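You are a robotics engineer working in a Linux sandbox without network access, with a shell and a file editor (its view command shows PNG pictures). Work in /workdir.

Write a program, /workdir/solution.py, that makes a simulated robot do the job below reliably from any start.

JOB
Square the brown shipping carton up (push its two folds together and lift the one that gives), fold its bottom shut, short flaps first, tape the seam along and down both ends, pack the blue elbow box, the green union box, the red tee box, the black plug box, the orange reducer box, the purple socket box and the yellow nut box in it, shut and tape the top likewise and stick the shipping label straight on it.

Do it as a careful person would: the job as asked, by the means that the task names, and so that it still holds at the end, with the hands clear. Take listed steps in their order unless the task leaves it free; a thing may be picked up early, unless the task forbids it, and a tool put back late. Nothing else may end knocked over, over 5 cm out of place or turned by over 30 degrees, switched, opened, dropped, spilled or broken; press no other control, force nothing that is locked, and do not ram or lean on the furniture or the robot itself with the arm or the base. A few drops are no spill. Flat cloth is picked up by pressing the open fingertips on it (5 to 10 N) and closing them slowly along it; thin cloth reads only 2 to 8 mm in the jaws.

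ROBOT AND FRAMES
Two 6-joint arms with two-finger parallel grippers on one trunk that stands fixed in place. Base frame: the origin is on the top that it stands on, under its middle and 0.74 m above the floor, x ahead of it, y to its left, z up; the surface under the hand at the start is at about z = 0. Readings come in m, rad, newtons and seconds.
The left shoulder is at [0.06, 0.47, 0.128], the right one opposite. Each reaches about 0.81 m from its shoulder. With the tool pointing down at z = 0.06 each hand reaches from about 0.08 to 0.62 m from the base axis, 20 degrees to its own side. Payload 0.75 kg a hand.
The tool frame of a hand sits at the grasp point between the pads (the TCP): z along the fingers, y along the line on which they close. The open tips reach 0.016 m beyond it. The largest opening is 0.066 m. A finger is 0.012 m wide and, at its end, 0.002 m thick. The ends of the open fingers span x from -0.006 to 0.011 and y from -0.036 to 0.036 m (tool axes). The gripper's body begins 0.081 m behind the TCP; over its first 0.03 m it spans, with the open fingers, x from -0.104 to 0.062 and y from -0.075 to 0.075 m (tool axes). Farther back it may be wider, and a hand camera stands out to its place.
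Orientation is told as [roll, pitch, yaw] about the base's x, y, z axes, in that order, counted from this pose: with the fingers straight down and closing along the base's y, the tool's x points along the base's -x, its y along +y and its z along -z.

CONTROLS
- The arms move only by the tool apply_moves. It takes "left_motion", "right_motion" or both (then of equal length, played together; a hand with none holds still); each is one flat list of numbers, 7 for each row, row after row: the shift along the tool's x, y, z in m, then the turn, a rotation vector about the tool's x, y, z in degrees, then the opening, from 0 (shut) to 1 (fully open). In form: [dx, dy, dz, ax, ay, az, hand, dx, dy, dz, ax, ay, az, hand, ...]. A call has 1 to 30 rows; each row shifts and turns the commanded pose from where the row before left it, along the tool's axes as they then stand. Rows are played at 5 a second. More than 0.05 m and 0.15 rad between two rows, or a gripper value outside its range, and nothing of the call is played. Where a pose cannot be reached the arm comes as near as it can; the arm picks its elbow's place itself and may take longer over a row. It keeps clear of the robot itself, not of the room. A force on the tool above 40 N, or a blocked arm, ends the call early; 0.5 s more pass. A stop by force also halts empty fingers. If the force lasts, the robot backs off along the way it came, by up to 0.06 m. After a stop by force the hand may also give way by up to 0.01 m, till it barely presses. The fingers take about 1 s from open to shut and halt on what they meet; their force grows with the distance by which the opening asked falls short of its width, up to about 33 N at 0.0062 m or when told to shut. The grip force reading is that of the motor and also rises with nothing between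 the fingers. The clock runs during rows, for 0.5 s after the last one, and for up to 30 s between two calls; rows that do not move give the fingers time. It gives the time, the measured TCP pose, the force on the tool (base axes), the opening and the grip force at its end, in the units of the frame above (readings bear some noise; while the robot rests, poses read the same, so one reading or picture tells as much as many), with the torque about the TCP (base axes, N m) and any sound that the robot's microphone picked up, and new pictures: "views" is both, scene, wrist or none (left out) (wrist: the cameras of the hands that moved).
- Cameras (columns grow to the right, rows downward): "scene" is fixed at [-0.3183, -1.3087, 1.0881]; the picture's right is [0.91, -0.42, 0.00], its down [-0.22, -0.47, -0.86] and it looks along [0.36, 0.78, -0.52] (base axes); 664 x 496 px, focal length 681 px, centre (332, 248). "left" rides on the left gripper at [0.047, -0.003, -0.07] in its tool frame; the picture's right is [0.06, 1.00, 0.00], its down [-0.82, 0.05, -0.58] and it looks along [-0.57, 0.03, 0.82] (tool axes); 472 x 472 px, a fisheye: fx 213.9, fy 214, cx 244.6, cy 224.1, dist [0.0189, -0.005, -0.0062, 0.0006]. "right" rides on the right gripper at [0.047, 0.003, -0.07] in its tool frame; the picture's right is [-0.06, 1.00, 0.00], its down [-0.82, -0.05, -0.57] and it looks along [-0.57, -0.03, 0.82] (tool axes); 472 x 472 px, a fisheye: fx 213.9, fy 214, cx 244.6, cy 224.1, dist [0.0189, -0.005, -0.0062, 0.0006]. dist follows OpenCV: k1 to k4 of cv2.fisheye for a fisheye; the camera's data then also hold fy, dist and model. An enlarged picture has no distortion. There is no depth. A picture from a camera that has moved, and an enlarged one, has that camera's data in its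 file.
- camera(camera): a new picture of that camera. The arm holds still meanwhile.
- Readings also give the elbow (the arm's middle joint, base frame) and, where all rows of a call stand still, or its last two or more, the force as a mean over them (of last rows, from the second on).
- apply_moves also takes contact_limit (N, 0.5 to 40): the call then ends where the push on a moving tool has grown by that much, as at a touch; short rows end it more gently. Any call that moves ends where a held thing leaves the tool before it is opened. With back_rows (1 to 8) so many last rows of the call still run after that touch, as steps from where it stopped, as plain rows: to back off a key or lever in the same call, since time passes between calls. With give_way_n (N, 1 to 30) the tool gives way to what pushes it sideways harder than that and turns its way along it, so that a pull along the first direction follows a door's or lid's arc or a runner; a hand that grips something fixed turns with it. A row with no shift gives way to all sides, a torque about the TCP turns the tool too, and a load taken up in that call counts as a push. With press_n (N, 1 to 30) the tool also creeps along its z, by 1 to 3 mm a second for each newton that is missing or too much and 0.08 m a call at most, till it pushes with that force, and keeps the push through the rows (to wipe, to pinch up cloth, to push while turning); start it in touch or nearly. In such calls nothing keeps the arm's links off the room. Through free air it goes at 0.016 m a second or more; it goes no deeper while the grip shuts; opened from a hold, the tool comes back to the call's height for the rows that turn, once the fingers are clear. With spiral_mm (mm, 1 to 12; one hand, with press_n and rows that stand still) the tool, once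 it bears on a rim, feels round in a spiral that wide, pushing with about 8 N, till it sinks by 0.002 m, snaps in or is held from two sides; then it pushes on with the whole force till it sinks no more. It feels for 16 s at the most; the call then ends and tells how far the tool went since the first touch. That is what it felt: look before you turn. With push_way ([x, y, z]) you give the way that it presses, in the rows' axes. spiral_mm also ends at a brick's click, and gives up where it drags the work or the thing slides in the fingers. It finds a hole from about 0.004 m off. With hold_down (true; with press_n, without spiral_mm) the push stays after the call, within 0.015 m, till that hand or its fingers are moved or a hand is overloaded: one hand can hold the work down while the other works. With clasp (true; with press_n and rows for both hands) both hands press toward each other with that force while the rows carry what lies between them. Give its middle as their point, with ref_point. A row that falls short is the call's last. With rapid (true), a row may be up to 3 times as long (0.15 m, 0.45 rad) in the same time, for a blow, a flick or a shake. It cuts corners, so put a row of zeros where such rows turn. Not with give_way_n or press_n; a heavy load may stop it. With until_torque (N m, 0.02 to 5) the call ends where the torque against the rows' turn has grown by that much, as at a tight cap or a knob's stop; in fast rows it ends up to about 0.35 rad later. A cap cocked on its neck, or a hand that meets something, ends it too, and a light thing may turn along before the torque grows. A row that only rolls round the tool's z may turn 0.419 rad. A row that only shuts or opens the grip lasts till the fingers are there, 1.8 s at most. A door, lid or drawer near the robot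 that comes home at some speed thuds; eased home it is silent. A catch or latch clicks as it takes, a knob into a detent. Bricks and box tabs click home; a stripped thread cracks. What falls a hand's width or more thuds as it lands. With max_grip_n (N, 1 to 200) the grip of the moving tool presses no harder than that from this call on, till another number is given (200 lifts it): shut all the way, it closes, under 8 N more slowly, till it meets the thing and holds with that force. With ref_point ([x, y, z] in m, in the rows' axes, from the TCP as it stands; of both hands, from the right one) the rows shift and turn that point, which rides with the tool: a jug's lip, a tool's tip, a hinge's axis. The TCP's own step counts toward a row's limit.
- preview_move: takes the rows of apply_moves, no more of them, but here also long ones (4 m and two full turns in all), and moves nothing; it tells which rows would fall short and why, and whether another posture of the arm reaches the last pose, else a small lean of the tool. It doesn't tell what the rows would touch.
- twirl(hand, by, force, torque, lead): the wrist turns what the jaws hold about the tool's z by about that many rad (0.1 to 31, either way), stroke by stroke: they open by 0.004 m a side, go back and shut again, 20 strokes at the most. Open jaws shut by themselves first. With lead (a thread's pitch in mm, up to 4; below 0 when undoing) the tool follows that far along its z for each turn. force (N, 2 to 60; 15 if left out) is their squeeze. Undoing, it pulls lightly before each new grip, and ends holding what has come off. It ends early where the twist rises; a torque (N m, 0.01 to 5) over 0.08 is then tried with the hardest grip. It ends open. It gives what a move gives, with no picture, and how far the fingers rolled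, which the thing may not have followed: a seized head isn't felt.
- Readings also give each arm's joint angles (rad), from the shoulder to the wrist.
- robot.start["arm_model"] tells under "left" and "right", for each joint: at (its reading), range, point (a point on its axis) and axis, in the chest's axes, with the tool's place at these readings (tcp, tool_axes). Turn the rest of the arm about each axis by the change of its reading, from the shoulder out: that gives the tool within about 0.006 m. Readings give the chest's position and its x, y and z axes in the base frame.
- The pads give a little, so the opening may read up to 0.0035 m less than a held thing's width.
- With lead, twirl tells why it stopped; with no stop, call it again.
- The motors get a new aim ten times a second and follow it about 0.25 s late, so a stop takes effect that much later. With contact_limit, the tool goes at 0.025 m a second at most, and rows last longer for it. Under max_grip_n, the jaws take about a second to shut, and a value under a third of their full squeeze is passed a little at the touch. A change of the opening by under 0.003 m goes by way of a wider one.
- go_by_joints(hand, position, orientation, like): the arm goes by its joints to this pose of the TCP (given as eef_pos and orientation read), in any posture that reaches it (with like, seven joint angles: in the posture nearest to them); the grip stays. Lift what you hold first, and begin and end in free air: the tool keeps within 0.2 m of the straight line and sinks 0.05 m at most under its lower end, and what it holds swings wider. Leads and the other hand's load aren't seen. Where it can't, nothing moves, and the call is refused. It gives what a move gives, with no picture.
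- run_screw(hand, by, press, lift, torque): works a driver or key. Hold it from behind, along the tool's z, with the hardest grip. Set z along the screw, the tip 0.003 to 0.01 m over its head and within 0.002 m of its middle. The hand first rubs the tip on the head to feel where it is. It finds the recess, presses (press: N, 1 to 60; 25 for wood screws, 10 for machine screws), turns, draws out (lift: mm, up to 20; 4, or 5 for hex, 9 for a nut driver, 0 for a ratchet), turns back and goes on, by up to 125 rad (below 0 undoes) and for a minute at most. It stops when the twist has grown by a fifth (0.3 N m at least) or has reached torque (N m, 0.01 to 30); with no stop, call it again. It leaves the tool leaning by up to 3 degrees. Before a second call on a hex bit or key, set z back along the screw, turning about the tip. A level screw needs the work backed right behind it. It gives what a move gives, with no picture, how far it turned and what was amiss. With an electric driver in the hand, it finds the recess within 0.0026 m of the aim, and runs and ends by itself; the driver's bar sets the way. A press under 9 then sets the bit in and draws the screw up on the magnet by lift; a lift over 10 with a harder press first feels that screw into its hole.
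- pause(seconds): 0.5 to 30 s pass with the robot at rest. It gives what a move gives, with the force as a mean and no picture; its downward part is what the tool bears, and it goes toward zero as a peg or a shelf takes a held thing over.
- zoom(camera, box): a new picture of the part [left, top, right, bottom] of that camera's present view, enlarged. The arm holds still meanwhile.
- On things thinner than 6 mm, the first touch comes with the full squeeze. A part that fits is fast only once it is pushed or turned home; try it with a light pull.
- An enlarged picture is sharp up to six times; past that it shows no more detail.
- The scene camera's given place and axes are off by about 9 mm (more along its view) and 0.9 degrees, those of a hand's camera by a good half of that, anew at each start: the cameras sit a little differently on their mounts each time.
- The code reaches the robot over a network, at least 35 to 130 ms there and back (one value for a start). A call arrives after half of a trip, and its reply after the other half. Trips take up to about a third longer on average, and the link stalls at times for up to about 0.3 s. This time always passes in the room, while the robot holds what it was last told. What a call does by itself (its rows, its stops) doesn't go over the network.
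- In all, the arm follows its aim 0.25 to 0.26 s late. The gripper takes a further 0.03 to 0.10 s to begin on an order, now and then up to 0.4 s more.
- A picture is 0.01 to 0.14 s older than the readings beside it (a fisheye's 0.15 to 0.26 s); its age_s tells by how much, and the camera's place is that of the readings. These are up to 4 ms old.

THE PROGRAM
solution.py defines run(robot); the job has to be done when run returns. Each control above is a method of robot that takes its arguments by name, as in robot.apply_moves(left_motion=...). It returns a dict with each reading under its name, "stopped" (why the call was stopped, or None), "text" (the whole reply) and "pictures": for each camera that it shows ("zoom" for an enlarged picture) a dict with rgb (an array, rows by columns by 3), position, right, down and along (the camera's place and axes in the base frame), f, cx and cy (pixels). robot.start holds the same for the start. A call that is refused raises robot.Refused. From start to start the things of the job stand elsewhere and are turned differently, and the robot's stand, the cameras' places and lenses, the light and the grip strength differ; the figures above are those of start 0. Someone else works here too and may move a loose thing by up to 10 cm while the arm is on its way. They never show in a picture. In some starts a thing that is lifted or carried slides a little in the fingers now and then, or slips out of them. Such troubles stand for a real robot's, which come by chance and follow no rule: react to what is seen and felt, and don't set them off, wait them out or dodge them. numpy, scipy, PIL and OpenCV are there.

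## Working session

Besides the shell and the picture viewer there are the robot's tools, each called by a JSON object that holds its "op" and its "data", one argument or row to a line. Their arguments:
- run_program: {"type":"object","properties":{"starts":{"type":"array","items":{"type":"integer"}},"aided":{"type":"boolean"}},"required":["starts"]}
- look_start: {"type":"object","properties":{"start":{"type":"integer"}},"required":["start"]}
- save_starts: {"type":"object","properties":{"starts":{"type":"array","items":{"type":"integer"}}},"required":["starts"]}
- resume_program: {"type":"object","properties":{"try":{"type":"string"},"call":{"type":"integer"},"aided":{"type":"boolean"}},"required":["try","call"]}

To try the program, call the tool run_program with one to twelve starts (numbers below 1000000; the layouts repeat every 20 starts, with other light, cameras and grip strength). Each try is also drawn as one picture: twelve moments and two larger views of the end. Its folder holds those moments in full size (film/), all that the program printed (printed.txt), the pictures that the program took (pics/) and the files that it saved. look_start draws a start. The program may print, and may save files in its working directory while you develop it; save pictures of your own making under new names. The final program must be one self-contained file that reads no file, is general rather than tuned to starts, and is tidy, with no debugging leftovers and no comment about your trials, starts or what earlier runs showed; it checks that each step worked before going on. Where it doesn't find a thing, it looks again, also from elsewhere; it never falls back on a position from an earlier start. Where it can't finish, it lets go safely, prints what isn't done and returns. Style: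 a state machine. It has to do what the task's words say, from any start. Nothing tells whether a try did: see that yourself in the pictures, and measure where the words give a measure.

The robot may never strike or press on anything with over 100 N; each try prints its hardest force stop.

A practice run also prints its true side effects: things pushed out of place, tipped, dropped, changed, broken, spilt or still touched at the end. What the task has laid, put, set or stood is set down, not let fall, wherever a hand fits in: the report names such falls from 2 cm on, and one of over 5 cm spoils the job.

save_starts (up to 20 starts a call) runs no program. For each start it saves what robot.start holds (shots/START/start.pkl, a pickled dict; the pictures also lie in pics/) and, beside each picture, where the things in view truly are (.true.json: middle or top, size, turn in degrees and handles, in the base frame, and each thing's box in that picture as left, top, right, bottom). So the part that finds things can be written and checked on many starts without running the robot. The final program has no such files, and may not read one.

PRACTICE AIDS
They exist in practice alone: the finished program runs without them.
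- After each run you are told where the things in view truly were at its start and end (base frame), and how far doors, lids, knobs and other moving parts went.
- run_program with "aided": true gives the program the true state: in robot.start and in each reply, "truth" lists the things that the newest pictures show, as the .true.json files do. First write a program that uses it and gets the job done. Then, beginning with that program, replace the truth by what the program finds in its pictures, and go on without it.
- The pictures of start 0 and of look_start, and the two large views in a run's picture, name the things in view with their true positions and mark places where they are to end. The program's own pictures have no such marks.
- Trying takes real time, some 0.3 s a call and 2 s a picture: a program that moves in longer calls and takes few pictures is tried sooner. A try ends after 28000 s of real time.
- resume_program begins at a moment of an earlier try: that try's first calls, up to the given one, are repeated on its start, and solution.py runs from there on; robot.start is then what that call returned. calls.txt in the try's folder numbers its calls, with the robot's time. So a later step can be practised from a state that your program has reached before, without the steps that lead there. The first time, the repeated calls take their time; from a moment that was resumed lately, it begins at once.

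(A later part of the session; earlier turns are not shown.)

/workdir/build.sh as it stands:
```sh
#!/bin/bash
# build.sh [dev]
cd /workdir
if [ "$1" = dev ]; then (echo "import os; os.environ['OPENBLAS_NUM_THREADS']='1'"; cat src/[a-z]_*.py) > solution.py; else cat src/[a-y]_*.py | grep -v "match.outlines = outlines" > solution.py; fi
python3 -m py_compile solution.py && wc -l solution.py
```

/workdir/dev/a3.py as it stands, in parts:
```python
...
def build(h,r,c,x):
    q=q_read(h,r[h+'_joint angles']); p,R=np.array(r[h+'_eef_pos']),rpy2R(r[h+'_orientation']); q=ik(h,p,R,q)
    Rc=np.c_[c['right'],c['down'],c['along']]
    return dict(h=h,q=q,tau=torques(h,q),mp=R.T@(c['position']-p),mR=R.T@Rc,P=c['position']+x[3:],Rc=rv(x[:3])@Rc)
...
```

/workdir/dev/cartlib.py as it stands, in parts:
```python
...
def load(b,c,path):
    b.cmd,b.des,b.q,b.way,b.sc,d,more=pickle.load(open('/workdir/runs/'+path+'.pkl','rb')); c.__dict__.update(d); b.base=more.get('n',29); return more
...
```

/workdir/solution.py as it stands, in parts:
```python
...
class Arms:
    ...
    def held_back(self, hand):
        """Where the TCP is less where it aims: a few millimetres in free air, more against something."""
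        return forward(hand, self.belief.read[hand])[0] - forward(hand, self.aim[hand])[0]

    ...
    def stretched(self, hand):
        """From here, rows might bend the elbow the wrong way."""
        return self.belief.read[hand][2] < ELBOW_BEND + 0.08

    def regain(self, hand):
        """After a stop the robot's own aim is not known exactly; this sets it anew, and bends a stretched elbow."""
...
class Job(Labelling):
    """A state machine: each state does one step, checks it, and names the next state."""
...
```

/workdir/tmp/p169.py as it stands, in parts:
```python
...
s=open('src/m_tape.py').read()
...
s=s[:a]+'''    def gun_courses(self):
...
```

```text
truly, at the start (base frame, m): blue elbow box middle [0.272, 0.39, 0.018], turned 101.0 degrees; brown shipping carton inside top [0.329, 0.191, 0.079], turned -106.0 degrees; green union box middle [0.149, 0.271, 0.018], turned 16.0 degrees; red tee box middle [0.318, 0.492, 0.018], turned 108.0 degrees; black plug box middle [0.507, 0.354, 0.018], turned -144.0 degrees; orange reducer box middle [0.393, 0.34, 0.018], turned 177.0 degrees; purple socket box middle [0.221, 0.511, 0.018], turned -158.0 degrees; yellow nut box middle [0.403, 0.455, 0.018], turned -96.0 degrees; shipping label middle [0.285, -0.166, 0.075], turned -96.0 degrees; red tape gun middle [0.327, -0.381, 0.029], turned 15.0 degrees; brown shipping carton left bottom flap middle [0.3, 0.236, 0.008], turned to 0.0 degrees (shut 90.0, open 0.0); brown shipping carton left wall middle [0.381, 0.213, 0.008], turned to 2.0 degrees (shut 90.0, open 0.0); brown shipping carton front bottom flap middle [0.286, 0.203, 0.002], turned to 0.0 degrees (shut 90.0, open 0.0); brown shipping carton left top flap middle [0.463, 0.189, 0.008], turned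 to 0.0 degrees (shut 90.0, open 0.0); label feeder middle [0.311, -0.169, 0.038], turned -96.0 degrees; orange t-shirt middle [0.23, -0.743, 0.026]
truly, at the end (base frame, m): blue elbow box middle [0.272, 0.39, 0.018], turned 101.0 degrees; brown shipping carton inside top [0.329, 0.191, 0.079], turned -106.0 degrees; green union box middle [0.149, 0.271, 0.018], turned 16.0 degrees; red tee box middle [0.318, 0.492, 0.018], turned 108.0 degrees; black plug box middle [0.507, 0.354, 0.018], turned -144.0 degrees; orange reducer box middle [0.393, 0.34, 0.018], turned 177.0 degrees; purple socket box middle [0.221, 0.511, 0.018], turned -158.0 degrees; yellow nut box middle [0.403, 0.455, 0.018], turned -96.0 degrees; shipping label middle [0.285, -0.166, 0.075], turned -96.0 degrees; red tape gun middle [0.327, -0.381, 0.029], turned 15.0 degrees; brown shipping carton left bottom flap middle [0.3, 0.236, 0.008], turned to 0.0 degrees (shut 90.0, open 0.0); brown shipping carton left wall middle [0.381, 0.213, 0.008], turned to 2.0 degrees (shut 90.0, open 0.0); brown shipping carton front bottom flap middle [0.286, 0.203, 0.002], turned to 0.0 degrees (shut 90.0, open 0.0); brown shipping carton left top flap middle [0.463, 0.189, 0.008], turned to 0.0 degrees (shut 90.0, open 0.0); label feeder middle [0.311, -0.169, 0.038], turned -96.0 degrees; orange t-shirt middle [0.23, -0.743, 0.026]
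truly, parts that move: brown shipping carton left bottom flap turns from 90 (shut) to 0 (open) degrees: 0 at the start, 0 to 0 on the way, 0 at the end; brown shipping carton left wall turns from 90 (shut) to 0 (open) degrees: 2 at the start, 2 to 2 on the way, 2 at the end; brown shipping carton front bottom flap turns from 90 (shut) to 0 (open) degrees: 0 at the start, 0 to 0 on the way, 0 at the end; brown shipping carton left top flap turns from 90 (shut) to 0 (open) degrees: 0 at the start, 0 to 0 on the way, 0 at the end
Traceback (most recent call last):
  File "solution.py", line 3402
    TRIES = 5collections.defaultdict(lambda: 6, fold=10, tape=8, return_gun=5, right_gun=3)
            ^
SyntaxError: invalid decimal literal

start 117: the program crashed; ended at 0 s after 0 calls; force stops 0; side effects: none; picture: runs/102_start117/film.png
truly, at the start (base frame, m): brown shipping carton middle [0.337, 0.093, 0.002], turned -91.0 degrees; blue elbow box middle [0.138, 0.169, 0.018], turned -16.0 degrees; brown shipping carton inside top [0.292, 0.094, 0.079], turned -91.0 degrees; green union box middle [0.401, 0.443, 0.018], turned 136.0 degrees; red tee box middle [0.362, 0.284, 0.018], turned 164.0 degrees; black plug box middle [0.452, 0.285, 0.018], turned 142.0 degrees; orange reducer box middle [0.297, 0.434, 0.018], turned -37.0 degrees; purple socket box middle [0.184, 0.367, 0.018], turned 109.0 degrees; yellow nut box middle [0.586, 0.317, 0.018], turned 88.0 degrees; shipping label middle [0.35, -0.241, 0.075], turned -89.0 degrees; red tape gun middle [0.344, -0.426, 0.029], turned 8.0 degrees; label feeder middle [0.376, -0.24, 0.038], turned -89.0 degrees; orange t-shirt middle [0.23, -0.793, 0.026]; brown shipping carton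 left wall middle [0.338, 0.128, 0.008], turned to 2.0 degrees (shut 90.0, open 0.0); brown shipping carton left bottom flap middle [0.253, 0.13, 0.008], turned to 0.0 degrees (shut 90.0, open 0.0); brown shipping carton left top flap middle [0.422, 0.126, 0.008], turned to 0.0 degrees (shut 90.0, open 0.0)
truly, at the end (base frame, m): brown shipping carton middle [0.337, 0.093, 0.002], turned -91.0 degrees; blue elbow box middle [0.138, 0.169, 0.018], turned -16.0 degrees; brown shipping carton inside top [0.292, 0.094, 0.079], turned -91.0 degrees; green union box middle [0.401, 0.443, 0.018], turned 136.0 degrees; red tee box middle [0.362, 0.284, 0.018], turned 164.0 degrees; black plug box middle [0.452, 0.285, 0.018], turned 142.0 degrees; orange reducer box middle [0.297, 0.434, 0.018], turned -37.0 degrees; purple socket box middle [0.184, 0.367, 0.018], turned 109.0 degrees; yellow nut box middle [0.586, 0.317, 0.018], turned 88.0 degrees; shipping label middle [0.35, -0.241, 0.075], turned -89.0 degrees; red tape gun middle [0.344, -0.426, 0.029], turned 8.0 degrees; label feeder middle [0.376, -0.24, 0.038], turned -89.0 degrees; orange t-shirt middle [0.23, -0.793, 0.026]; brown shipping carton left wall middle [0.338, 0.128, 0.008], turned to 2.0 degrees (shut 90.0, open 0.0); brown shipping carton left bottom flap middle [0.253, 0.13, 0.008], turned to 0.0 degrees (shut 90.0, open 0.0); brown shipping carton left top flap middle [0.422, 0.126, 0.008], turned to 0.0 degrees (shut 90.0, open 0.0)
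truly, parts that move: brown shipping carton left wall turns from 90 (shut) to 0 (open) degrees: 2 at the start, 2 to 2 on the way, 2 at the end; brown shipping carton left bottom flap turns from 90 (shut) to 0 (open) degrees: 0 at the start, 0 to 0 on the way, 0 at the end; brown shipping carton left top flap turns from 90 (shut) to 0 (open) degrees: 0 at the start, 0 to 0 on the way, 0 at the end
Traceback (most recent call last):
  File "solution.py", line 3402
    TRIES = 5collections.defaultdict(lambda: 6, fold=10, tape=8, return_gun=5, right_gun=3)
            ^
SyntaxError: invalid decimal literal

start 118: the program crashed; ended at 0 s after 0 calls; force stops 0; side effects: none; picture: runs/102_start118/film.png
truly, at the start (base frame, m): brown shipping carton middle [0.332, 0.102, 0.002], turned -83.0 degrees; blue elbow box middle [0.578, 0.381, 0.018], turned -113.0 degrees; brown shipping carton inside top [0.287, 0.096, 0.079], turned -83.0 degrees; green union box middle [0.096, 0.302, 0.018], turned -29.0 degrees; red tee box middle [0.288, 0.373, 0.018], turned -111.0 degrees; black plug box middle [0.376, 0.433, 0.018], turned 132.0 degrees; orange reducer box middle [0.237, 0.264, 0.018], turned 14.0 degrees; purple socket box middle [0.242, 0.517, 0.018], turned -142.0 degrees; yellow nut box middle [0.378, 0.3, 0.018], turned 43.0 degrees; shipping label middle [0.33, -0.223, 0.075], turned -85.0 degrees; red tape gun middle [0.465, -0.431, 0.029], turned -5.0 degrees; label feeder middle [0.356, -0.221, 0.038], turned -85.0 degrees; brown shipping carton left wall middle [0.327, 0.137, 0.008], turned to 2.0 degrees (shut 90.0, open 0.0); brown shipping carton left bottom flap middle [0.243, 0.126, 0.008], turned to 0.0 degrees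 (shut 90.0, open 0.0); brown shipping carton left top flap middle [0.412, 0.147, 0.008], turned to 0.0 degrees (shut 90.0, open 0.0); orange t-shirt middle [0.23, -0.793, 0.026]
truly, at the end (base frame, m): brown shipping carton middle [0.332, 0.102, 0.002], turned -83.0 degrees; blue elbow box middle [0.578, 0.381, 0.018], turned -113.0 degrees; brown shipping carton inside top [0.287, 0.096, 0.079], turned -83.0 degrees; green union box middle [0.096, 0.302, 0.018], turned -29.0 degrees; red tee box middle [0.288, 0.373, 0.018], turned -111.0 degrees; black plug box middle [0.376, 0.433, 0.018], turned 132.0 degrees; orange reducer box middle [0.237, 0.264, 0.018], turned 14.0 degrees; purple socket box middle [0.242, 0.517, 0.018], turned -142.0 degrees; yellow nut box middle [0.378, 0.3, 0.018], turned 43.0 degrees; shipping label middle [0.33, -0.223, 0.075], turned -85.0 degrees; red tape gun middle [0.465, -0.431, 0.029], turned -5.0 degrees; label feeder middle [0.356, -0.221, 0.038], turned -85.0 degrees; brown shipping carton left wall middle [0.327, 0.137, 0.008], turned to 2.0 degrees (shut 90.0, open 0.0); brown shipping carton left bottom flap middle [0.243, 0.126, 0.008], turned to 0.0 degrees (shut 90.0, open 0.0); brown shipping carton left top flap middle [0.412, 0.147, 0.008], turned to 0.0 degrees (shut 90.0, open 0.0); orange t-shirt middle [0.23, -0.793, 0.026]
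truly, parts that move: brown shipping carton left wall turns from 90 (shut) to 0 (open) degrees: 2 at the start, 2 to 2 on the way, 2 at the end; brown shipping carton left bottom flap turns from 90 (shut) to 0 (open) degrees: 0 at the start, 0 to 0 on the way, 0 at the end; brown shipping carton left top flap turns from 90 (shut) to 0 (open) degrees: 0 at the start, 0 to 0 on the way, 0 at the end
Traceback (most recent call last):
  File "solution.py", line 3402
    TRIES = 5collections.defaultdict(lambda: 6, fold=10, tape=8, return_gun=5, right_gun=3)
            ^
SyntaxError: invalid decimal literal

start 119: the program crashed; ended at 0 s after 0 calls; force stops 0; side effects: none; picture: runs/102_start119/film.png
truly, at the start (base frame, m): brown shipping carton middle [0.295, 0.059, 0.002], turned -95.0 degrees; blue elbow box middle [0.113, 0.099, 0.018], turned 82.0 degrees; brown shipping carton inside top [0.251, 0.063, 0.079], turned -95.0 degrees; green union box middle [0.26, 0.3, 0.018], turned -64.0 degrees; red tee box middle [0.13, 0.214, 0.018], turned -139.0 degrees; black plug box middle [0.139, 0.334, 0.018], turned -136.0 degrees; orange reducer box middle [0.349, 0.333, 0.018], turned 14.0 degrees; purple socket box middle [0.382, 0.238, 0.018], turned 40.0 degrees; yellow nut box middle [0.259, 0.454, 0.018], turned -33.0 degrees; shipping label middle [0.174, -0.283, 0.075], turned -78.0 degrees; red tape gun middle [0.465, -0.364, 0.029], turned 20.0 degrees; label feeder middle [0.2, -0.278, 0.038], turned -78.0 degrees; brown shipping carton right top flap middle [0.365, -0.132, 0.004], turned to -0.0 degrees (shut 90.0, open 0.0); brown shipping carton left bottom flap middle [0.213, 0.101, 0.008], turned to 0.0 degrees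 (shut 90.0, open 0.0); brown shipping carton left wall middle [0.298, 0.094, 0.008], turned to 2.0 degrees (shut 90.0, open 0.0); brown shipping carton right wall middle [0.28, -0.126, 0.004], turned to 2.0 degrees (shut 90.0, open 0.0)
truly, at the end (base frame, m): brown shipping carton middle [0.295, 0.059, 0.002], turned -95.0 degrees; blue elbow box middle [0.113, 0.099, 0.018], turned 82.0 degrees; brown shipping carton inside top [0.251, 0.063, 0.079], turned -95.0 degrees; green union box middle [0.26, 0.3, 0.018], turned -64.0 degrees; red tee box middle [0.13, 0.214, 0.018], turned -139.0 degrees; black plug box middle [0.139, 0.334, 0.018], turned -136.0 degrees; orange reducer box middle [0.349, 0.333, 0.018], turned 14.0 degrees; purple socket box middle [0.382, 0.238, 0.018], turned 40.0 degrees; yellow nut box middle [0.259, 0.454, 0.018], turned -33.0 degrees; shipping label middle [0.174, -0.283, 0.075], turned -78.0 degrees; red tape gun middle [0.465, -0.364, 0.029], turned 20.0 degrees; label feeder middle [0.2, -0.278, 0.038], turned -78.0 degrees; brown shipping carton right top flap middle [0.365, -0.132, 0.004], turned to -0.0 degrees (shut 90.0, open 0.0); brown shipping carton left bottom flap middle [0.213, 0.101, 0.008], turned to 0.0 degrees (shut 90.0, open 0.0); brown shipping carton left wall middle [0.298, 0.094, 0.008], turned to 2.0 degrees (shut 90.0, open 0.0); brown shipping carton right wall middle [0.28, -0.126, 0.004], turned to 2.0 degrees (shut 90.0, open 0.0)
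truly, parts that move: brown shipping carton right top flap turns from 90 (shut) to 0 (open) degrees: -0 at the start, -0 to -0 on the way, -0 at the end; brown shipping carton left bottom flap turns from 90 (shut) to 0 (open) degrees: 0 at the start, 0 to 0 on the way, 0 at the end; brown shipping carton left wall turns from 90 (shut) to 0 (open) degrees: 2 at the start, 2 to 2 on the way, 2 at the end; brown shipping carton right wall turns from 90 (shut) to 0 (open) degrees: 2 at the start, 2 to 2 on the way, 2 at the end
Traceback (most recent call last):
  File "solution.py", line 3402
    TRIES = 5collections.defaultdict(lambda: 6, fold=10, tape=8, return_gun=5, right_gun=3)
            ^
SyntaxError: invalid decimal literal

start 122: the program crashed; ended at 0 s after 0 calls; force stops 0; side effects: none; picture: runs/102_start122/film.png
truly, at the start (base frame, m): brown shipping carton middle [0.307, 0.112, 0.002], turned -79.0 degrees; blue elbow box middle [0.214, 0.41, 0.018], turned -96.0 degrees; brown shipping carton inside top [0.263, 0.104, 0.079], turned -79.0 degrees; green union box middle [0.561, 0.32, 0.018], turned 167.0 degrees; red tee box middle [0.405, 0.283, 0.018], turned 99.0 degrees; black plug box middle [0.303, 0.304, 0.018], turned -114.0 degrees; orange reducer box middle [0.426, 0.385, 0.018], turned -32.0 degrees; purple socket box middle [0.118, 0.233, 0.018], turned -48.0 degrees; yellow nut box middle [0.39, 0.498, 0.018], turned 64.0 degrees; shipping label middle [0.34, -0.22, 0.075], turned -94.0 degrees; red tape gun middle [0.337, -0.429, 0.029], turned 22.0 degrees; label feeder middle [0.366, -0.222, 0.038], turned -94.0 degrees; brown shipping carton left top flap middle [0.384, 0.163, 0.008], turned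 to 0.0 degrees (shut 90.0, open 0.0); orange t-shirt middle [0.23, -0.793, 0.026]; brown shipping carton left wall middle [0.3, 0.147, 0.008], turned to 2.0 degrees (shut 90.0, open 0.0); brown shipping carton front top flap middle [0.394, 0.129, 0.002], turned to 0.0 degrees (shut 90.0, open 0.0)
truly, at the end (base frame, m): brown shipping carton middle [0.307, 0.112, 0.002], turned -79.0 degrees; blue elbow box middle [0.214, 0.41, 0.018], turned -96.0 degrees; brown shipping carton inside top [0.263, 0.104, 0.079], turned -79.0 degrees; green union box middle [0.561, 0.32, 0.018], turned 167.0 degrees; red tee box middle [0.405, 0.283, 0.018], turned 99.0 degrees; black plug box middle [0.303, 0.304, 0.018], turned -114.0 degrees; orange reducer box middle [0.426, 0.385, 0.018], turned -32.0 degrees; purple socket box middle [0.118, 0.233, 0.018], turned -48.0 degrees; yellow nut box middle [0.39, 0.498, 0.018], turned 64.0 degrees; shipping label middle [0.34, -0.22, 0.075], turned -94.0 degrees; red tape gun middle [0.337, -0.429, 0.029], turned 22.0 degrees; label feeder middle [0.366, -0.222, 0.038], turned -94.0 degrees; brown shipping carton left top flap middle [0.384, 0.163, 0.008], turned to 0.0 degrees (shut 90.0, open 0.0); orange t-shirt middle [0.23, -0.793, 0.026]; brown shipping carton left wall middle [0.3, 0.147, 0.008], turned to 2.0 degrees (shut 90.0, open 0.0); brown shipping carton front top flap middle [0.394, 0.129, 0.002], turned to 0.0 degrees (shut 90.0, open 0.0)
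truly, parts that move: brown shipping carton left top flap turns from 90 (shut) to 0 (open) degrees: 0 at the start, 0 to 0 on the way, 0 at the end; brown shipping carton left wall turns from 90 (shut) to 0 (open) degrees: 2 at the start, 2 to 2 on the way, 2 at the end; brown shipping carton front top flap turns from 90 (shut) to 0 (open) degrees: 0 at the start, 0 to 0 on the way, 0 at the end
Traceback (most recent call last):
  File "solution.py", line 3402
    TRIES = 5collections.defaultdict(lambda: 6, fold=10, tape=8, return_gun=5, right_gun=3)
            ^
SyntaxError: invalid decimal literal

start 124: the program crashed; ended at 0 s after 0 calls; force stops 0; side effects: none; picture: runs/102_start124/film.png
truly, at the start (base frame, m): brown shipping carton middle [0.308, 0.052, 0.002], turned -83.0 degrees; blue elbow box middle [0.357, 0.365, 0.018], turned 173.0 degrees; brown shipping carton inside top [0.263, 0.047, 0.079], turned -83.0 degrees; green union box middle [0.259, 0.45, 0.018], turned -59.0 degrees; red tee box middle [0.125, 0.249, 0.018], turned -162.0 degrees; black plug box middle [0.062, 0.328, 0.018], turned -2.0 degrees; orange reducer box middle [0.221, 0.338, 0.018], turned -26.0 degrees; purple socket box middle [0.484, 0.371, 0.018], turned -23.0 degrees; yellow nut box middle [0.349, 0.243, 0.018], turned 74.0 degrees; shipping label middle [0.102, -0.268, 0.075], turned -58.0 degrees; red tape gun middle [0.375, -0.471, 0.029], turned -7.0 degrees; label feeder middle [0.124, -0.254, 0.038], turned -58.0 degrees; brown shipping carton right wall middle [0.329, -0.132, 0.004], turned to 2.0 degrees (shut 90.0, open 0.0); brown shipping carton right top flap middle [0.413, -0.122, 0.004], turned to -0.0 degrees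 (shut 90.0, open 0.0); brown shipping carton right bottom flap middle [0.245, -0.141, 0.004], turned to -0.0 degrees (shut 90.0, open 0.0); brown shipping carton left top flap middle [0.388, 0.097, 0.008], turned to 0.0 degrees (shut 90.0, open 0.0)
truly, at the end (base frame, m): brown shipping carton middle [0.308, 0.052, 0.002], turned -83.0 degrees; blue elbow box middle [0.357, 0.365, 0.018], turned 173.0 degrees; brown shipping carton inside top [0.263, 0.047, 0.079], turned -83.0 degrees; green union box middle [0.259, 0.45, 0.018], turned -59.0 degrees; red tee box middle [0.125, 0.249, 0.018], turned -162.0 degrees; black plug box middle [0.062, 0.328, 0.018], turned -2.0 degrees; orange reducer box middle [0.221, 0.338, 0.018], turned -26.0 degrees; purple socket box middle [0.484, 0.371, 0.018], turned -23.0 degrees; yellow nut box middle [0.349, 0.243, 0.018], turned 74.0 degrees; shipping label middle [0.102, -0.268, 0.075], turned -58.0 degrees; red tape gun middle [0.375, -0.471, 0.029], turned -7.0 degrees; label feeder middle [0.124, -0.254, 0.038], turned -58.0 degrees; brown shipping carton right wall middle [0.329, -0.132, 0.004], turned to 2.0 degrees (shut 90.0, open 0.0); brown shipping carton right top flap middle [0.413, -0.122, 0.004], turned to -0.0 degrees (shut 90.0, open 0.0); brown shipping carton right bottom flap middle [0.245, -0.141, 0.004], turned to -0.0 degrees (shut 90.0, open 0.0); brown shipping carton left top flap middle [0.388, 0.097, 0.008], turned to 0.0 degrees (shut 90.0, open 0.0)
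truly, parts that move: brown shipping carton right wall turns from 90 (shut) to 0 (open) degrees: 2 at the start, 2 to 2 on the way, 2 at the end; brown shipping carton right top flap turns from 90 (shut) to 0 (open) degrees: -0 at the start, -0 to -0 on the way, -0 at the end; brown shipping carton right bottom flap turns from 90 (shut) to 0 (open) degrees: -0 at the start, -0 to -0 on the way, -0 at the end; brown shipping carton left top flap turns from 90 (shut) to 0 (open) degrees: 0 at the start, 0 to 0 on the way, 0 at the end
Traceback (most recent call last):
  File "solution.py", line 3402
    TRIES = 5collections.defaultdict(lambda: 6, fold=10, tape=8, return_gun=5, right_gun=3)
            ^
SyntaxError: invalid decimal literal
```

```bash
cd /workdir; cat > mk.sh <<'E'
#!/bin/bash
cd /workdir; ./build.sh dev >/dev/null; python3 -c "import runpy; runpy.run_path('solution.py')" && echo built; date
E
./mk.sh; cat > tmp/t1.py <<'E'
exec(open('/workdir/dev/mocklib.py').read())
# exercise regain on the stretched start with a stub
class R:
    Refused=Refused
    start=pickle.load(open('/workdir/shots/110/start.pkl','rb'))
    def go_by_joints(s,hand,position,orientation,like):
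        print(hand,np.round(position,3),np.round(orientation,3),np.round(like,2))
        return {**s.start,'stopped':None,hand+'_eef_pos':position,hand+'_orientation':orientation,hand+'_joint angles':like}
j=Job(R()); print(j.arms.stretched('right')); j.arms.regain('right'); print(j.arms.adrift,j.arms.aim['right'],j.arms.held_back('right'))
E
python3 tmp/t1.py; sed -n 100,160p src/z_dev.py | cut -c1-220 | grep -n -i "seek\|wrap\|find_side" 
```

```text
built
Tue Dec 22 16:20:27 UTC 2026
True
right [ 0.274 -0.018  0.259] [ 0.015 -0.005  0.002] [1.13 0.64 0.   0.55 0.   1.97 1.13]
{'left'} [1.127 0.641 0.55  0.002 1.966 1.126] [0. 0. 0.]
```

{"op": "run_program", "data": {
  "starts": [110,111,132,133,134,135,136,137,138,139,142,144]
}}

```text
start 110: the program ran to its end; ended at 1114 s after 607 calls; force stops 1, the hardest at 46 N; side effects: none; picture: runs/103_start110/film.png
truly, at the start (base frame, m): brown shipping carton middle [0.381, 0.106, 0.002], turned -90.0 degrees; blue elbow box middle [0.335, 0.287, 0.018], turned -140.0 degrees; brown shipping carton inside top [0.336, 0.106, 0.079], turned -90.0 degrees; green union box middle [0.29, 0.414, 0.018], turned -81.0 degrees; red tee box middle [0.549, 0.378, 0.018], turned -123.0 degrees; black plug box middle [0.473, 0.454, 0.018], turned -174.0 degrees; orange reducer box middle [0.16, 0.297, 0.018], turned 15.0 degrees; purple socket box middle [0.225, 0.388, 0.018], turned 87.0 degrees; yellow nut box middle [0.174, 0.169, 0.018], turned -85.0 degrees; shipping label middle [0.243, -0.218, 0.075], turned -113.0 degrees; brown shipping carton back bottom flap middle [0.291, -0.043, 0.011], turned to 0.0 degrees (shut 90.0, open 0.0); brown shipping carton back wall middle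 [0.38, -0.044, 0.011], turned to 178.0 degrees (shut 90.0, open 0.0); brown shipping carton front bottom flap middle [0.292, 0.107, 0.002], turned to 0.0 degrees (shut 90.0, open 0.0); brown shipping carton left bottom flap middle [0.296, 0.142, 0.008], turned to 0.0 degrees (shut 90.0, open 0.0); brown shipping carton right wall middle [0.38, -0.079, 0.004], turned to 2.0 degrees (shut 90.0, open 0.0); brown shipping carton left wall middle [0.381, 0.141, 0.008], turned to 2.0 degrees (shut 90.0, open 0.0)
truly, at the end (base frame, m): brown shipping carton middle [0.39, 0.027, 0.052], turned -51.0 degrees; shipping label middle [0.358, -0.015, 0.105], turned 39.0 degrees; red tape gun middle [0.36, -0.432, 0.029], turned 23.0 degrees; label feeder middle [0.267, -0.228, 0.038], turned -113.0 degrees; brown shipping carton right wall middle [0.402, -0.111, 0.052], turned to 87.7 degrees (shut 90.0, open 0.0); brown shipping carton right top flap middle [0.377, -0.082, 0.099], turned to 90.0 degrees (shut 90.0, open 0.0); brown shipping carton back top flap middle [0.304, -0.051, 0.103], turned to 90.1 degrees (shut 90.0, open 0.0); brown shipping carton back wall middle [0.274, -0.075, 0.052], turned to 92.3 degrees (shut 90.0, open 0.0); brown shipping carton left wall middle [0.261, 0.063, 0.052], turned to 87.7 degrees (shut 90.0, open 0.0); brown shipping carton left top flap middle [0.286, 0.034, 0.099], turned to 90.0 degrees (shut 90.0, open 0.0); carton leaflet middle [0.613, 0.097, 0.133], turned -86.0 degrees; brown shipping carton front top flap middle [0.36, 0.002, 0.103], turned to 90.3 degrees (shut 90.0, open 0.0); orange t-shirt middle [0.23, -0.793, 0.026]
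truly, parts that move: brown shipping carton back bottom flap turns from 90 (shut) to 0 (open) degrees: 0 at the start, -4 to 90.3 on the way, 90 at the end; brown shipping carton back wall turns from 90 (shut) to 0 (open) degrees: 178 at the start, 45 to 178 on the way, 92.3 at the end; brown shipping carton front bottom flap turns from 90 (shut) to 0 (open) degrees: 0 at the start, -1.5 to 90.3 on the way, 90 at the end; brown shipping carton left bottom flap turns from 90 (shut) to 0 (open) degrees: 0 at the start, 0 to 103.1 on the way, 89.7 at the end; brown shipping carton right wall turns from 90 (shut) to 0 (open) degrees: 2 at the start, 2 to 135 on the way, 87.7 at the end; brown shipping carton left wall turns from 90 (shut) to 0 (open) degrees: 2 at the start, 2 to 135 on the way, 87.7 at the end; brown shipping carton left top flap turns from 90 (shut) to 0 (open) degrees: 0 at the start, -0.2 to 101.4 on the way, 90 at the end; brown shipping carton front top flap turns from 90 (shut) to 0 (open) degrees: 0 at the start, -86.3 to 90.3 on the way, 90.3 at the end
survey: an arm met something on its way
square: a move was stopped: stopped in row 24 (left hand): the force on the tool passed its limit at 46 N (the readings are from after the stop); the commanded pose is now the measured one
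pack: the left hand jammed at 'down'
The carton is packed, sealed and labelled.

start 111: the program ran to its end; ended at 1539 s after 945 calls; force stops 0; side effects: none; picture: runs/103_start111/film.png
truly, at the start (base frame, m): brown shipping carton middle [0.348, 0.081, 0.002], turned -84.0 degrees; blue elbow box middle [0.357, 0.284, 0.018], turned -81.0 degrees; brown shipping carton inside top [0.303, 0.077, 0.079], turned -84.0 degrees; green union box middle [0.266, 0.449, 0.018], turned -173.0 degrees; red tee box middle [0.135, 0.048, 0.018], turned 167.0 degrees; black plug box middle [0.233, 0.343, 0.018], turned 175.0 degrees; orange reducer box middle [0.547, 0.212, 0.018], turned -9.0 degrees; purple socket box middle [0.142, 0.165, 0.018], turned 52.0 degrees; yellow nut box middle [0.454, 0.305, 0.018], turned 163.0 degrees; shipping label middle [0.372, -0.276, 0.075], turned -101.0 degrees; red tape gun middle [0.455, -0.487, 0.029], turned 1.0 degrees; label feeder middle [0.398, -0.281, 0.038], turned -101.0 degrees; brown shipping carton left top flap middle [0.429, 0.125, 0.008], turned to 0.0 degrees (shut 90.0, open 0.0); brown shipping carton left wall middle [0.344, 0.116, 0.008], turned to 2.0 degrees (shut 90.0, open 0.0); brown shipping carton left bottom flap middle [0.26, 0.108, 0.008], turned to 0.0 degrees (shut 90.0, open 0.0); brown shipping carton front top flap middle [0.436, 0.09, 0.002], turned to 0.0 degrees (shut 90.0, open 0.0)
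truly, at the end (base frame, m): brown shipping carton middle [0.402, 0.021, 0.053], turned -50.0 degrees; shipping label middle [0.331, -0.058, 0.105], turned 39.0 degrees; label feeder middle [0.398, -0.281, 0.038], turned -101.0 degrees; red tape gun middle [0.456, -0.492, 0.029], turned 9.0 degrees; brown shipping carton right wall middle [0.416, -0.117, 0.053], turned to 87.6 degrees (shut 90.0, open 0.0); brown shipping carton right top flap middle [0.391, -0.088, 0.1], turned to 89.7 degrees (shut 90.0, open 0.0); brown shipping carton back top flap middle [0.317, -0.058, 0.103], turned to 90.0 degrees (shut 90.0, open 0.0); brown shipping carton back wall middle [0.288, -0.082, 0.052], turned to 92.4 degrees (shut 90.0, open 0.0); brown shipping carton left wall middle [0.274, 0.055, 0.053], turned to 87.6 degrees (shut 90.0, open 0.0); brown shipping carton left top flap middle [0.299, 0.027, 0.1], turned to 89.7 degrees (shut 90.0, open 0.0); brown shipping carton front top flap middle [0.373, -0.004, 0.103], turned to 90.0 degrees (shut 90.0, open 0.0)
truly, parts that move: brown shipping carton left top flap turns from 90 (shut) to 0 (open) degrees: 0 at the start, 0 to 99.9 on the way, 89.7 at the end; brown shipping carton left wall turns from 90 (shut) to 0 (open) degrees: 2 at the start, 2 to 135 on the way, 87.6 at the end; brown shipping carton left bottom flap turns from 90 (shut) to 0 (open) degrees: 0 at the start, -0.6 to 100.1 on the way, 89.7 at the end; brown shipping carton front top flap turns from 90 (shut) to 0 (open) degrees: 0 at the start, -80.1 to 90.3 on the way, 90 at the end; brown shipping carton right bottom flap turns from 90 (shut) to 0 (open) degrees: -0 at the start, -0 to 96.4 on the way, 89.6 at the end; brown shipping carton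 right wall turns from 90 (shut) to 0 (open) degrees: 2 at the start, 2 to 135 on the way, 87.6 at the end; brown shipping carton front bottom flap turns from 90 (shut) to 0 (open) degrees: 0 at the start, -2.1 to 90.3 on the way, 89.7 at the end; brown shipping carton back bottom flap turns from 90 (shut) to 0 (open) degrees: 0 at the start, -2 to 90.3 on the way, 89.8 at the end
smooth_label: the label is not to be seen
smooth_label: the label is not to be seen
smooth_label: the label is not to be seen
The carton is packed, sealed and labelled.

start 132: the program ran to its end; ended at 1117 s after 614 calls; force stops 0; side effects: none; picture: runs/103_start132/film.png
truly, at the start (base frame, m): brown shipping carton middle [0.364, 0.108, 0.002], turned -90.0 degrees; blue elbow box middle [0.27, 0.538, 0.018], turned -24.0 degrees; brown shipping carton inside top [0.319, 0.108, 0.079], turned -90.0 degrees; green union box middle [0.251, 0.298, 0.018], turned -36.0 degrees; red tee box middle [0.488, 0.435, 0.018], turned -62.0 degrees; black plug box middle [0.423, 0.347, 0.018], turned -146.0 degrees; orange reducer box middle [0.14, 0.148, 0.018], turned -14.0 degrees; purple socket box middle [0.256, 0.4, 0.018], turned 43.0 degrees; yellow nut box middle [0.599, 0.293, 0.018], turned 71.0 degrees; shipping label middle [0.307, -0.234, 0.075], turned -88.0 degrees; brown shipping carton back bottom flap middle [0.276, -0.042, 0.011], turned to 0.0 degrees (shut 90.0, open 0.0); brown shipping carton back wall middle [0.365, -0.042, 0.011], turned to 178.0 degrees (shut 90.0, open 0.0); brown shipping carton front bottom flap middle [0.275, 0.108, 0.002], turned to 0.0 degrees (shut 90.0, open 0.0); brown shipping carton left bottom flap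 middle [0.279, 0.143, 0.008], turned to 0.0 degrees (shut 90.0, open 0.0); brown shipping carton left wall middle [0.364, 0.143, 0.008], turned to 2.0 degrees (shut 90.0, open 0.0); brown shipping carton back top flap middle [0.454, -0.041, 0.011], turned to 0.0 degrees (shut 90.0, open 0.0)
truly, at the end (base frame, m): brown shipping carton middle [0.389, 0.056, 0.052], turned -44.0 degrees; shipping label middle [0.321, -0.027, 0.105], turned 46.0 degrees; red tape gun middle [0.327, -0.404, 0.029], turned 26.0 degrees; label feeder middle [0.333, -0.233, 0.038], turned -88.0 degrees; brown shipping carton right wall middle [0.418, -0.079, 0.052], turned to 87.6 degrees (shut 90.0, open 0.0); brown shipping carton right top flap middle [0.389, -0.053, 0.099], turned to 89.9 degrees (shut 90.0, open 0.0); brown shipping carton left top flap middle [0.286, 0.051, 0.099], turned to 89.9 degrees (shut 90.0, open 0.0); brown shipping carton left wall middle [0.257, 0.077, 0.052], turned to 87.6 degrees (shut 90.0, open 0.0); brown shipping carton back wall middle [0.286, -0.058, 0.052], turned to 92.4 degrees (shut 90.0, open 0.0); brown shipping carton back top flap middle [0.313, -0.031, 0.103], turned to 90.2 degrees (shut 90.0, open 0.0); brown shipping carton front top flap middle [0.362, 0.029, 0.103], turned to 90.2 degrees (shut 90.0, open 0.0)
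truly, parts that move: brown shipping carton back bottom flap turns from 90 (shut) to 0 (open) degrees: 0 at the start, -2.5 to 90.3 on the way, 90 at the end; brown shipping carton back wall turns from 90 (shut) to 0 (open) degrees: 178 at the start, 45 to 178 on the way, 92.4 at the end; brown shipping carton front bottom flap turns from 90 (shut) to 0 (open) degrees: 0 at the start, -3.1 to 90.3 on the way, 90 at the end; brown shipping carton left bottom flap turns from 90 (shut) to 0 (open) degrees: 0 at the start, 0 to 103.3 on the way, 89.7 at the end; brown shipping carton left wall turns from 90 (shut) to 0 (open) degrees: 2 at the start, 2 to 135 on the way, 87.6 at the end; brown shipping carton back top flap turns from 90 (shut) to 0 (open) degrees: 0 at the start, -82.6 to 90.3 on the way, 90.2 at the end; brown shipping carton left top flap turns from 90 (shut) to 0 (open) degrees: 0 at the start, 0 to 99.7 on the way, 89.9 at the end; brown shipping carton front top flap turns from 90 (shut) to 0 (open) degrees: 0 at the start, -85.6 to 90.3 on the way, 90.2 at the end
The carton is packed, sealed and labelled.

start 133: the program ran to its end; ended at 615 s after 312 calls; force stops 0; side effects: none; picture: runs/103_start133/film.png
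truly, at the start (base frame, m): brown shipping carton middle [0.344, 0.11, 0.002], turned -91.0 degrees; blue elbow box middle [0.252, 0.266, 0.018], turned -86.0 degrees; brown shipping carton inside top [0.3, 0.111, 0.079], turned -91.0 degrees; green union box middle [0.127, 0.174, 0.018], turned 174.0 degrees; red tee box middle [0.342, 0.282, 0.018], turned -146.0 degrees; black plug box middle [0.469, 0.388, 0.018], turned 122.0 degrees; orange reducer box middle [0.432, 0.49, 0.018], turned 107.0 degrees; purple socket box middle [0.259, 0.375, 0.018], turned -158.0 degrees; yellow nut box middle [0.245, 0.461, 0.018], turned -63.0 degrees; shipping label middle [0.225, -0.235, 0.075], turned -81.0 degrees; red tape gun middle [0.508, -0.308, 0.029], turned 0.0 degrees; label feeder middle [0.25, -0.231, 0.038], turned -81.0 degrees; orange t-shirt middle [0.23, -0.793, 0.026]; brown shipping carton left bottom flap middle [0.26, 0.146, 0.008], turned to 0.0 degrees (shut 90.0, open 0.0); brown shipping carton left wall middle [0.345, 0.145, 0.008], turned to 2.0 degrees (shut 90.0, open 0.0); brown shipping carton right top flap middle [0.427, -0.076, 0.004], turned to -0.0 degrees (shut 90.0, open 0.0)
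truly, at the end (base frame, m): brown shipping carton middle [0.344, 0.11, 0.002], turned -91.0 degrees; blue elbow box middle [0.224, 0.272, 0.018], turned 179.0 degrees; brown shipping carton inside top [0.3, 0.111, 0.079], turned -91.0 degrees; green union box middle [0.127, 0.174, 0.018], turned 174.0 degrees; red tee box middle [0.404, 0.306, 0.018], turned -150.0 degrees; black plug box middle [0.469, 0.388, 0.018], turned 122.0 degrees; orange reducer box middle [0.432, 0.49, 0.018], turned 107.0 degrees; purple socket box middle [0.259, 0.375, 0.018], turned -158.0 degrees; yellow nut box middle [0.245, 0.461, 0.018], turned -63.0 degrees; shipping label middle [0.225, -0.235, 0.075], turned -81.0 degrees; red tape gun middle [0.508, -0.308, 0.029], turned 0.0 degrees; label feeder middle [0.25, -0.231, 0.038], turned -81.0 degrees; brown shipping carton left wall middle [0.345, 0.145, 0.008], turned to 2.0 degrees (shut 90.0, open 0.0); brown shipping carton left top flap middle [0.43, 0.144, 0.008], turned to 0.0 degrees (shut 90.0, open 0.0); brown shipping carton left bottom flap middle [0.26, 0.146, 0.008], turned to 0.0 degrees (shut 90.0, open 0.0); brown shipping carton front top flap middle [0.433, 0.109, 0.002], turned to 0.0 degrees (shut 90.0, open 0.0)
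truly, parts that move: brown shipping carton left bottom flap turns from 90 (shut) to 0 (open) degrees: 0 at the start, 0 to 0 on the way, 0 at the end; brown shipping carton left wall turns from 90 (shut) to 0 (open) degrees: 2 at the start, 2 to 2 on the way, 2 at the end; brown shipping carton right top flap turns from 90 (shut) to 0 (open) degrees: -0 at the start, -0 to -0 on the way, -0 at the end; brown shipping carton left top flap turns from 90 (shut) to 0 (open) degrees: 0 at the start, 0 to 0 on the way, 0 at the end; brown shipping carton front top flap turns from 90 (shut) to 0 (open) degrees: 0 at the start, 0 to 0 on the way, 0 at the end; brown shipping carton front bottom flap turns from 90 (shut) to 0 (open) degrees: 0 at the start, 0 to 0 on the way, 0 at the end; brown shipping carton back bottom flap turns from 90 (shut) to 0 (open) degrees: 0 at the start, 0 to 0 on the way, 0 at the end; brown shipping carton back wall turns from 90 (shut) to 0 (open) degrees: 178 at the start, 178 to 178 on the way, 178 at the end
make_room: there is no room to work on the carton
make_room: there is no room to work on the carton
make_room: the carton does not stay in one place
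make_room: the carton does not stay in one place
make_room: the carton does not stay in one place
make_room: the carton does not stay in one place
Not done: square the carton, fold the bottom, tape the bottom, pack the boxes, fold the top, tape the top, stick the label on straight and flat

start 134: the program ran to its end; ended at 1451 s after 816 calls; force stops 0; side effects: none; picture: runs/103_start134/film.png
truly, at the start (base frame, m): brown shipping carton middle [0.33, 0.108, 0.002], turned -102.0 degrees; blue elbow box middle [0.161, 0.129, 0.018], turned -179.0 degrees; brown shipping carton inside top [0.287, 0.117, 0.079], turned -102.0 degrees; green union box middle [0.256, 0.29, 0.018], turned 177.0 degrees; red tee box middle [0.39, 0.277, 0.018], turned -81.0 degrees; black plug box middle [0.586, 0.236, 0.018], turned -11.0 degrees; orange reducer box middle [0.268, 0.365, 0.018], turned -14.0 degrees; purple socket box middle [0.3, 0.467, 0.018], turned 109.0 degrees; yellow nut box middle [0.385, 0.37, 0.018], turned 141.0 degrees; shipping label middle [0.343, -0.231, 0.075], turned -89.0 degrees; brown shipping carton back wall middle [0.299, -0.039, 0.011], turned to 178.0 degrees (shut 90.0, open 0.0); brown shipping carton back bottom flap middle [0.212, -0.02, 0.011], turned to 0.0 degrees (shut 90.0, open 0.0); brown shipping carton back top flap middle [0.386, -0.057, 0.011], turned to 0.0 degrees (shut 90.0, open 0.0); brown shipping carton right bottom flap middle [0.209, -0.055, 0.004], turned to -0.0 degrees (shut 90.0, open 0.0); brown shipping carton front bottom flap middle [0.244, 0.127, 0.002], turned to 0.0 degrees (shut 90.0, open 0.0); brown shipping carton left wall middle [0.338, 0.142, 0.008], turned to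 2.0 degrees (shut 90.0, open 0.0)
truly, at the end (base frame, m): brown shipping carton middle [0.382, 0.046, 0.052], turned -45.0 degrees; shipping label middle [0.317, -0.04, 0.105], turned 45.0 degrees; red tape gun middle [0.34, -0.412, 0.029], turned -10.0 degrees; label feeder middle [0.369, -0.231, 0.038], turned -89.0 degrees; brown shipping carton right wall middle [0.408, -0.09, 0.052], turned to 87.5 degrees (shut 90.0, open 0.0); brown shipping carton right top flap middle [0.38, -0.064, 0.099], turned to 90.0 degrees (shut 90.0, open 0.0); brown shipping carton back top flap middle [0.304, -0.04, 0.103], turned to 90.3 degrees (shut 90.0, open 0.0); brown shipping carton back wall middle [0.277, -0.067, 0.052], turned to 92.5 degrees (shut 90.0, open 0.0); brown shipping carton left top flap middle [0.279, 0.043, 0.099], turned to 89.9 degrees (shut 90.0, open 0.0); brown shipping carton left wall middle [0.251, 0.069, 0.052], turned to 87.5 degrees (shut 90.0, open 0.0); brown shipping carton front top flap middle [0.355, 0.019, 0.103], turned to 90.2 degrees (shut 90.0, open 0.0); orange t-shirt middle [0.23, -0.793, 0.026]
truly, parts that move: brown shipping carton back wall turns from 90 (shut) to 0 (open) degrees: 178 at the start, 45.8 to 178 on the way, 92.5 at the end; brown shipping carton back bottom flap turns from 90 (shut) to 0 (open) degrees: 0 at the start, -3.8 to 90.3 on the way, 90 at the end; brown shipping carton back top flap turns from 90 (shut) to 0 (open) degrees: 0 at the start, -83.5 to 90.3 on the way, 90.3 at the end; brown shipping carton right bottom flap turns from 90 (shut) to 0 (open) degrees: -0 at the start, -0 to 94.8 on the way, 89.7 at the end; brown shipping carton front bottom flap turns from 90 (shut) to 0 (open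) degrees: 0 at the start, -4.6 to 90.3 on the way, 90 at the end; brown shipping carton left wall turns from 90 (shut) to 0 (open) degrees: 2 at the start, 2 to 135 on the way, 87.5 at the end; brown shipping carton left bottom flap turns from 90 (shut) to 0 (open) degrees: 0 at the start, 0 to 96.9 on the way, 89.7 at the end; brown shipping carton left top flap turns from 90 (shut) to 0 (open) degrees: 0 at the start, 0 to 99.5 on the way, 89.9 at the end
tape: the tape did not take on the far end
tape: the tape did not take on the far end
tape: the tape did not take on the far end
The carton is packed, sealed and labelled.

start 135: the program ran to its end; ended at 1075 s after 577 calls; force stops 1, the hardest at 40 N; side effects: none; picture: runs/103_start135/film.png
truly, at the start (base frame, m): brown shipping carton middle [0.235, 0.057, 0.002], turned -111.0 degrees; blue elbow box middle [0.543, 0.258, 0.018], turned -122.0 degrees; brown shipping carton inside top [0.194, 0.074, 0.079], turned -111.0 degrees; green union box middle [0.27, 0.245, 0.018], turned 32.0 degrees; red tee box middle [0.426, 0.273, 0.018], turned -101.0 degrees; black plug box middle [0.488, 0.409, 0.018], turned -88.0 degrees; orange reducer box middle [0.225, 0.352, 0.018], turned -69.0 degrees; purple socket box middle [0.232, 0.452, 0.018], turned -71.0 degrees; yellow nut box middle [0.399, 0.368, 0.018], turned 170.0 degrees; shipping label middle [0.323, -0.283, 0.075], turned -77.0 degrees; red tape gun middle [0.452, -0.485, 0.029], turned 13.0 degrees; label feeder middle [0.349, -0.277, 0.038], turned -77.0 degrees; brown shipping carton left wall middle [0.248, 0.09, 0.008], turned to 2.0 degrees (shut 90.0, open 0.0); brown shipping carton left bottom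 flap middle [0.169, 0.121, 0.008], turned to 0.0 degrees (shut 90.0, open 0.0); brown shipping carton left top flap middle [0.327, 0.059, 0.008], turned to 0.0 degrees (shut 90.0, open 0.0); brown shipping carton right top flap middle [0.247, -0.146, 0.004], turned to -0.0 degrees (shut 90.0, open 0.0)
truly, at the end (base frame, m): brown shipping carton middle [0.388, 0.018, 0.052], turned -50.0 degrees; shipping label middle [0.355, -0.025, 0.105], turned 41.0 degrees; red tape gun middle [0.448, -0.489, 0.029], turned 18.0 degrees; label feeder middle [0.349, -0.277, 0.038], turned -77.0 degrees; brown shipping carton right wall middle [0.403, -0.119, 0.052], turned to 87.6 degrees (shut 90.0, open 0.0); brown shipping carton right top flap middle [0.378, -0.091, 0.099], turned to 89.9 degrees (shut 90.0, open 0.0); brown shipping carton back top flap middle [0.304, -0.06, 0.103], turned to 90.1 degrees (shut 90.0, open 0.0); brown shipping carton back wall middle [0.274, -0.085, 0.052], turned to 92.4 degrees (shut 90.0, open 0.0); brown shipping carton left wall middle [0.259, 0.052, 0.052], turned to 87.6 degrees (shut 90.0, open 0.0); brown shipping carton left top flap middle [0.285, 0.024, 0.099], turned to 89.9 degrees (shut 90.0, open 0.0); brown shipping carton back bottom flap middle [0.304, -0.06, 0.002], turned to 90.0 degrees (shut 90.0, open 0.0); brown shipping carton front top flap middle [0.359, -0.006, 0.103], turned to 90.2 degrees (shut 90.0, open 0.0)
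truly, parts that move: brown shipping carton left wall turns from 90 (shut) to 0 (open) degrees: 2 at the start, 2 to 135 on the way, 87.6 at the end; brown shipping carton left bottom flap turns from 90 (shut) to 0 (open) degrees: 0 at the start, 0 to 100.6 on the way, 89.7 at the end; brown shipping carton left top flap turns from 90 (shut) to 0 (open) degrees: 0 at the start, 0 to 101.8 on the way, 89.9 at the end; brown shipping carton right top flap turns from 90 (shut) to 0 (open) degrees: -0 at the start, -0 to 103.5 on the way, 89.9 at the end; brown shipping carton back top flap turns from 90 (shut) to 0 (open) degrees: 0 at the start, -89.5 to 90.3 on the way, 90.1 at the end; brown shipping carton front bottom flap turns from 90 (shut) to 0 (open) degrees: 0 at the start, -2 to 90.3 on the way, 90 at the end; brown shipping carton front top flap turns from 90 (shut) to 0 (open) degrees: 0 at the start, -86.5 to 90.3 on the way, 90.2 at the end; brown shipping carton back bottom flap turns from 90 (shut) to 0 (open) degrees: 0 at the start, -1.8 to 90.3 on the way, 90 at the end
square: a move was stopped: stopped in row 7 (right hand): the force on the tool passed its limit at 40 N (the readings are from after the stop); the commanded pose is now the measured one
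The carton is packed, sealed and labelled.

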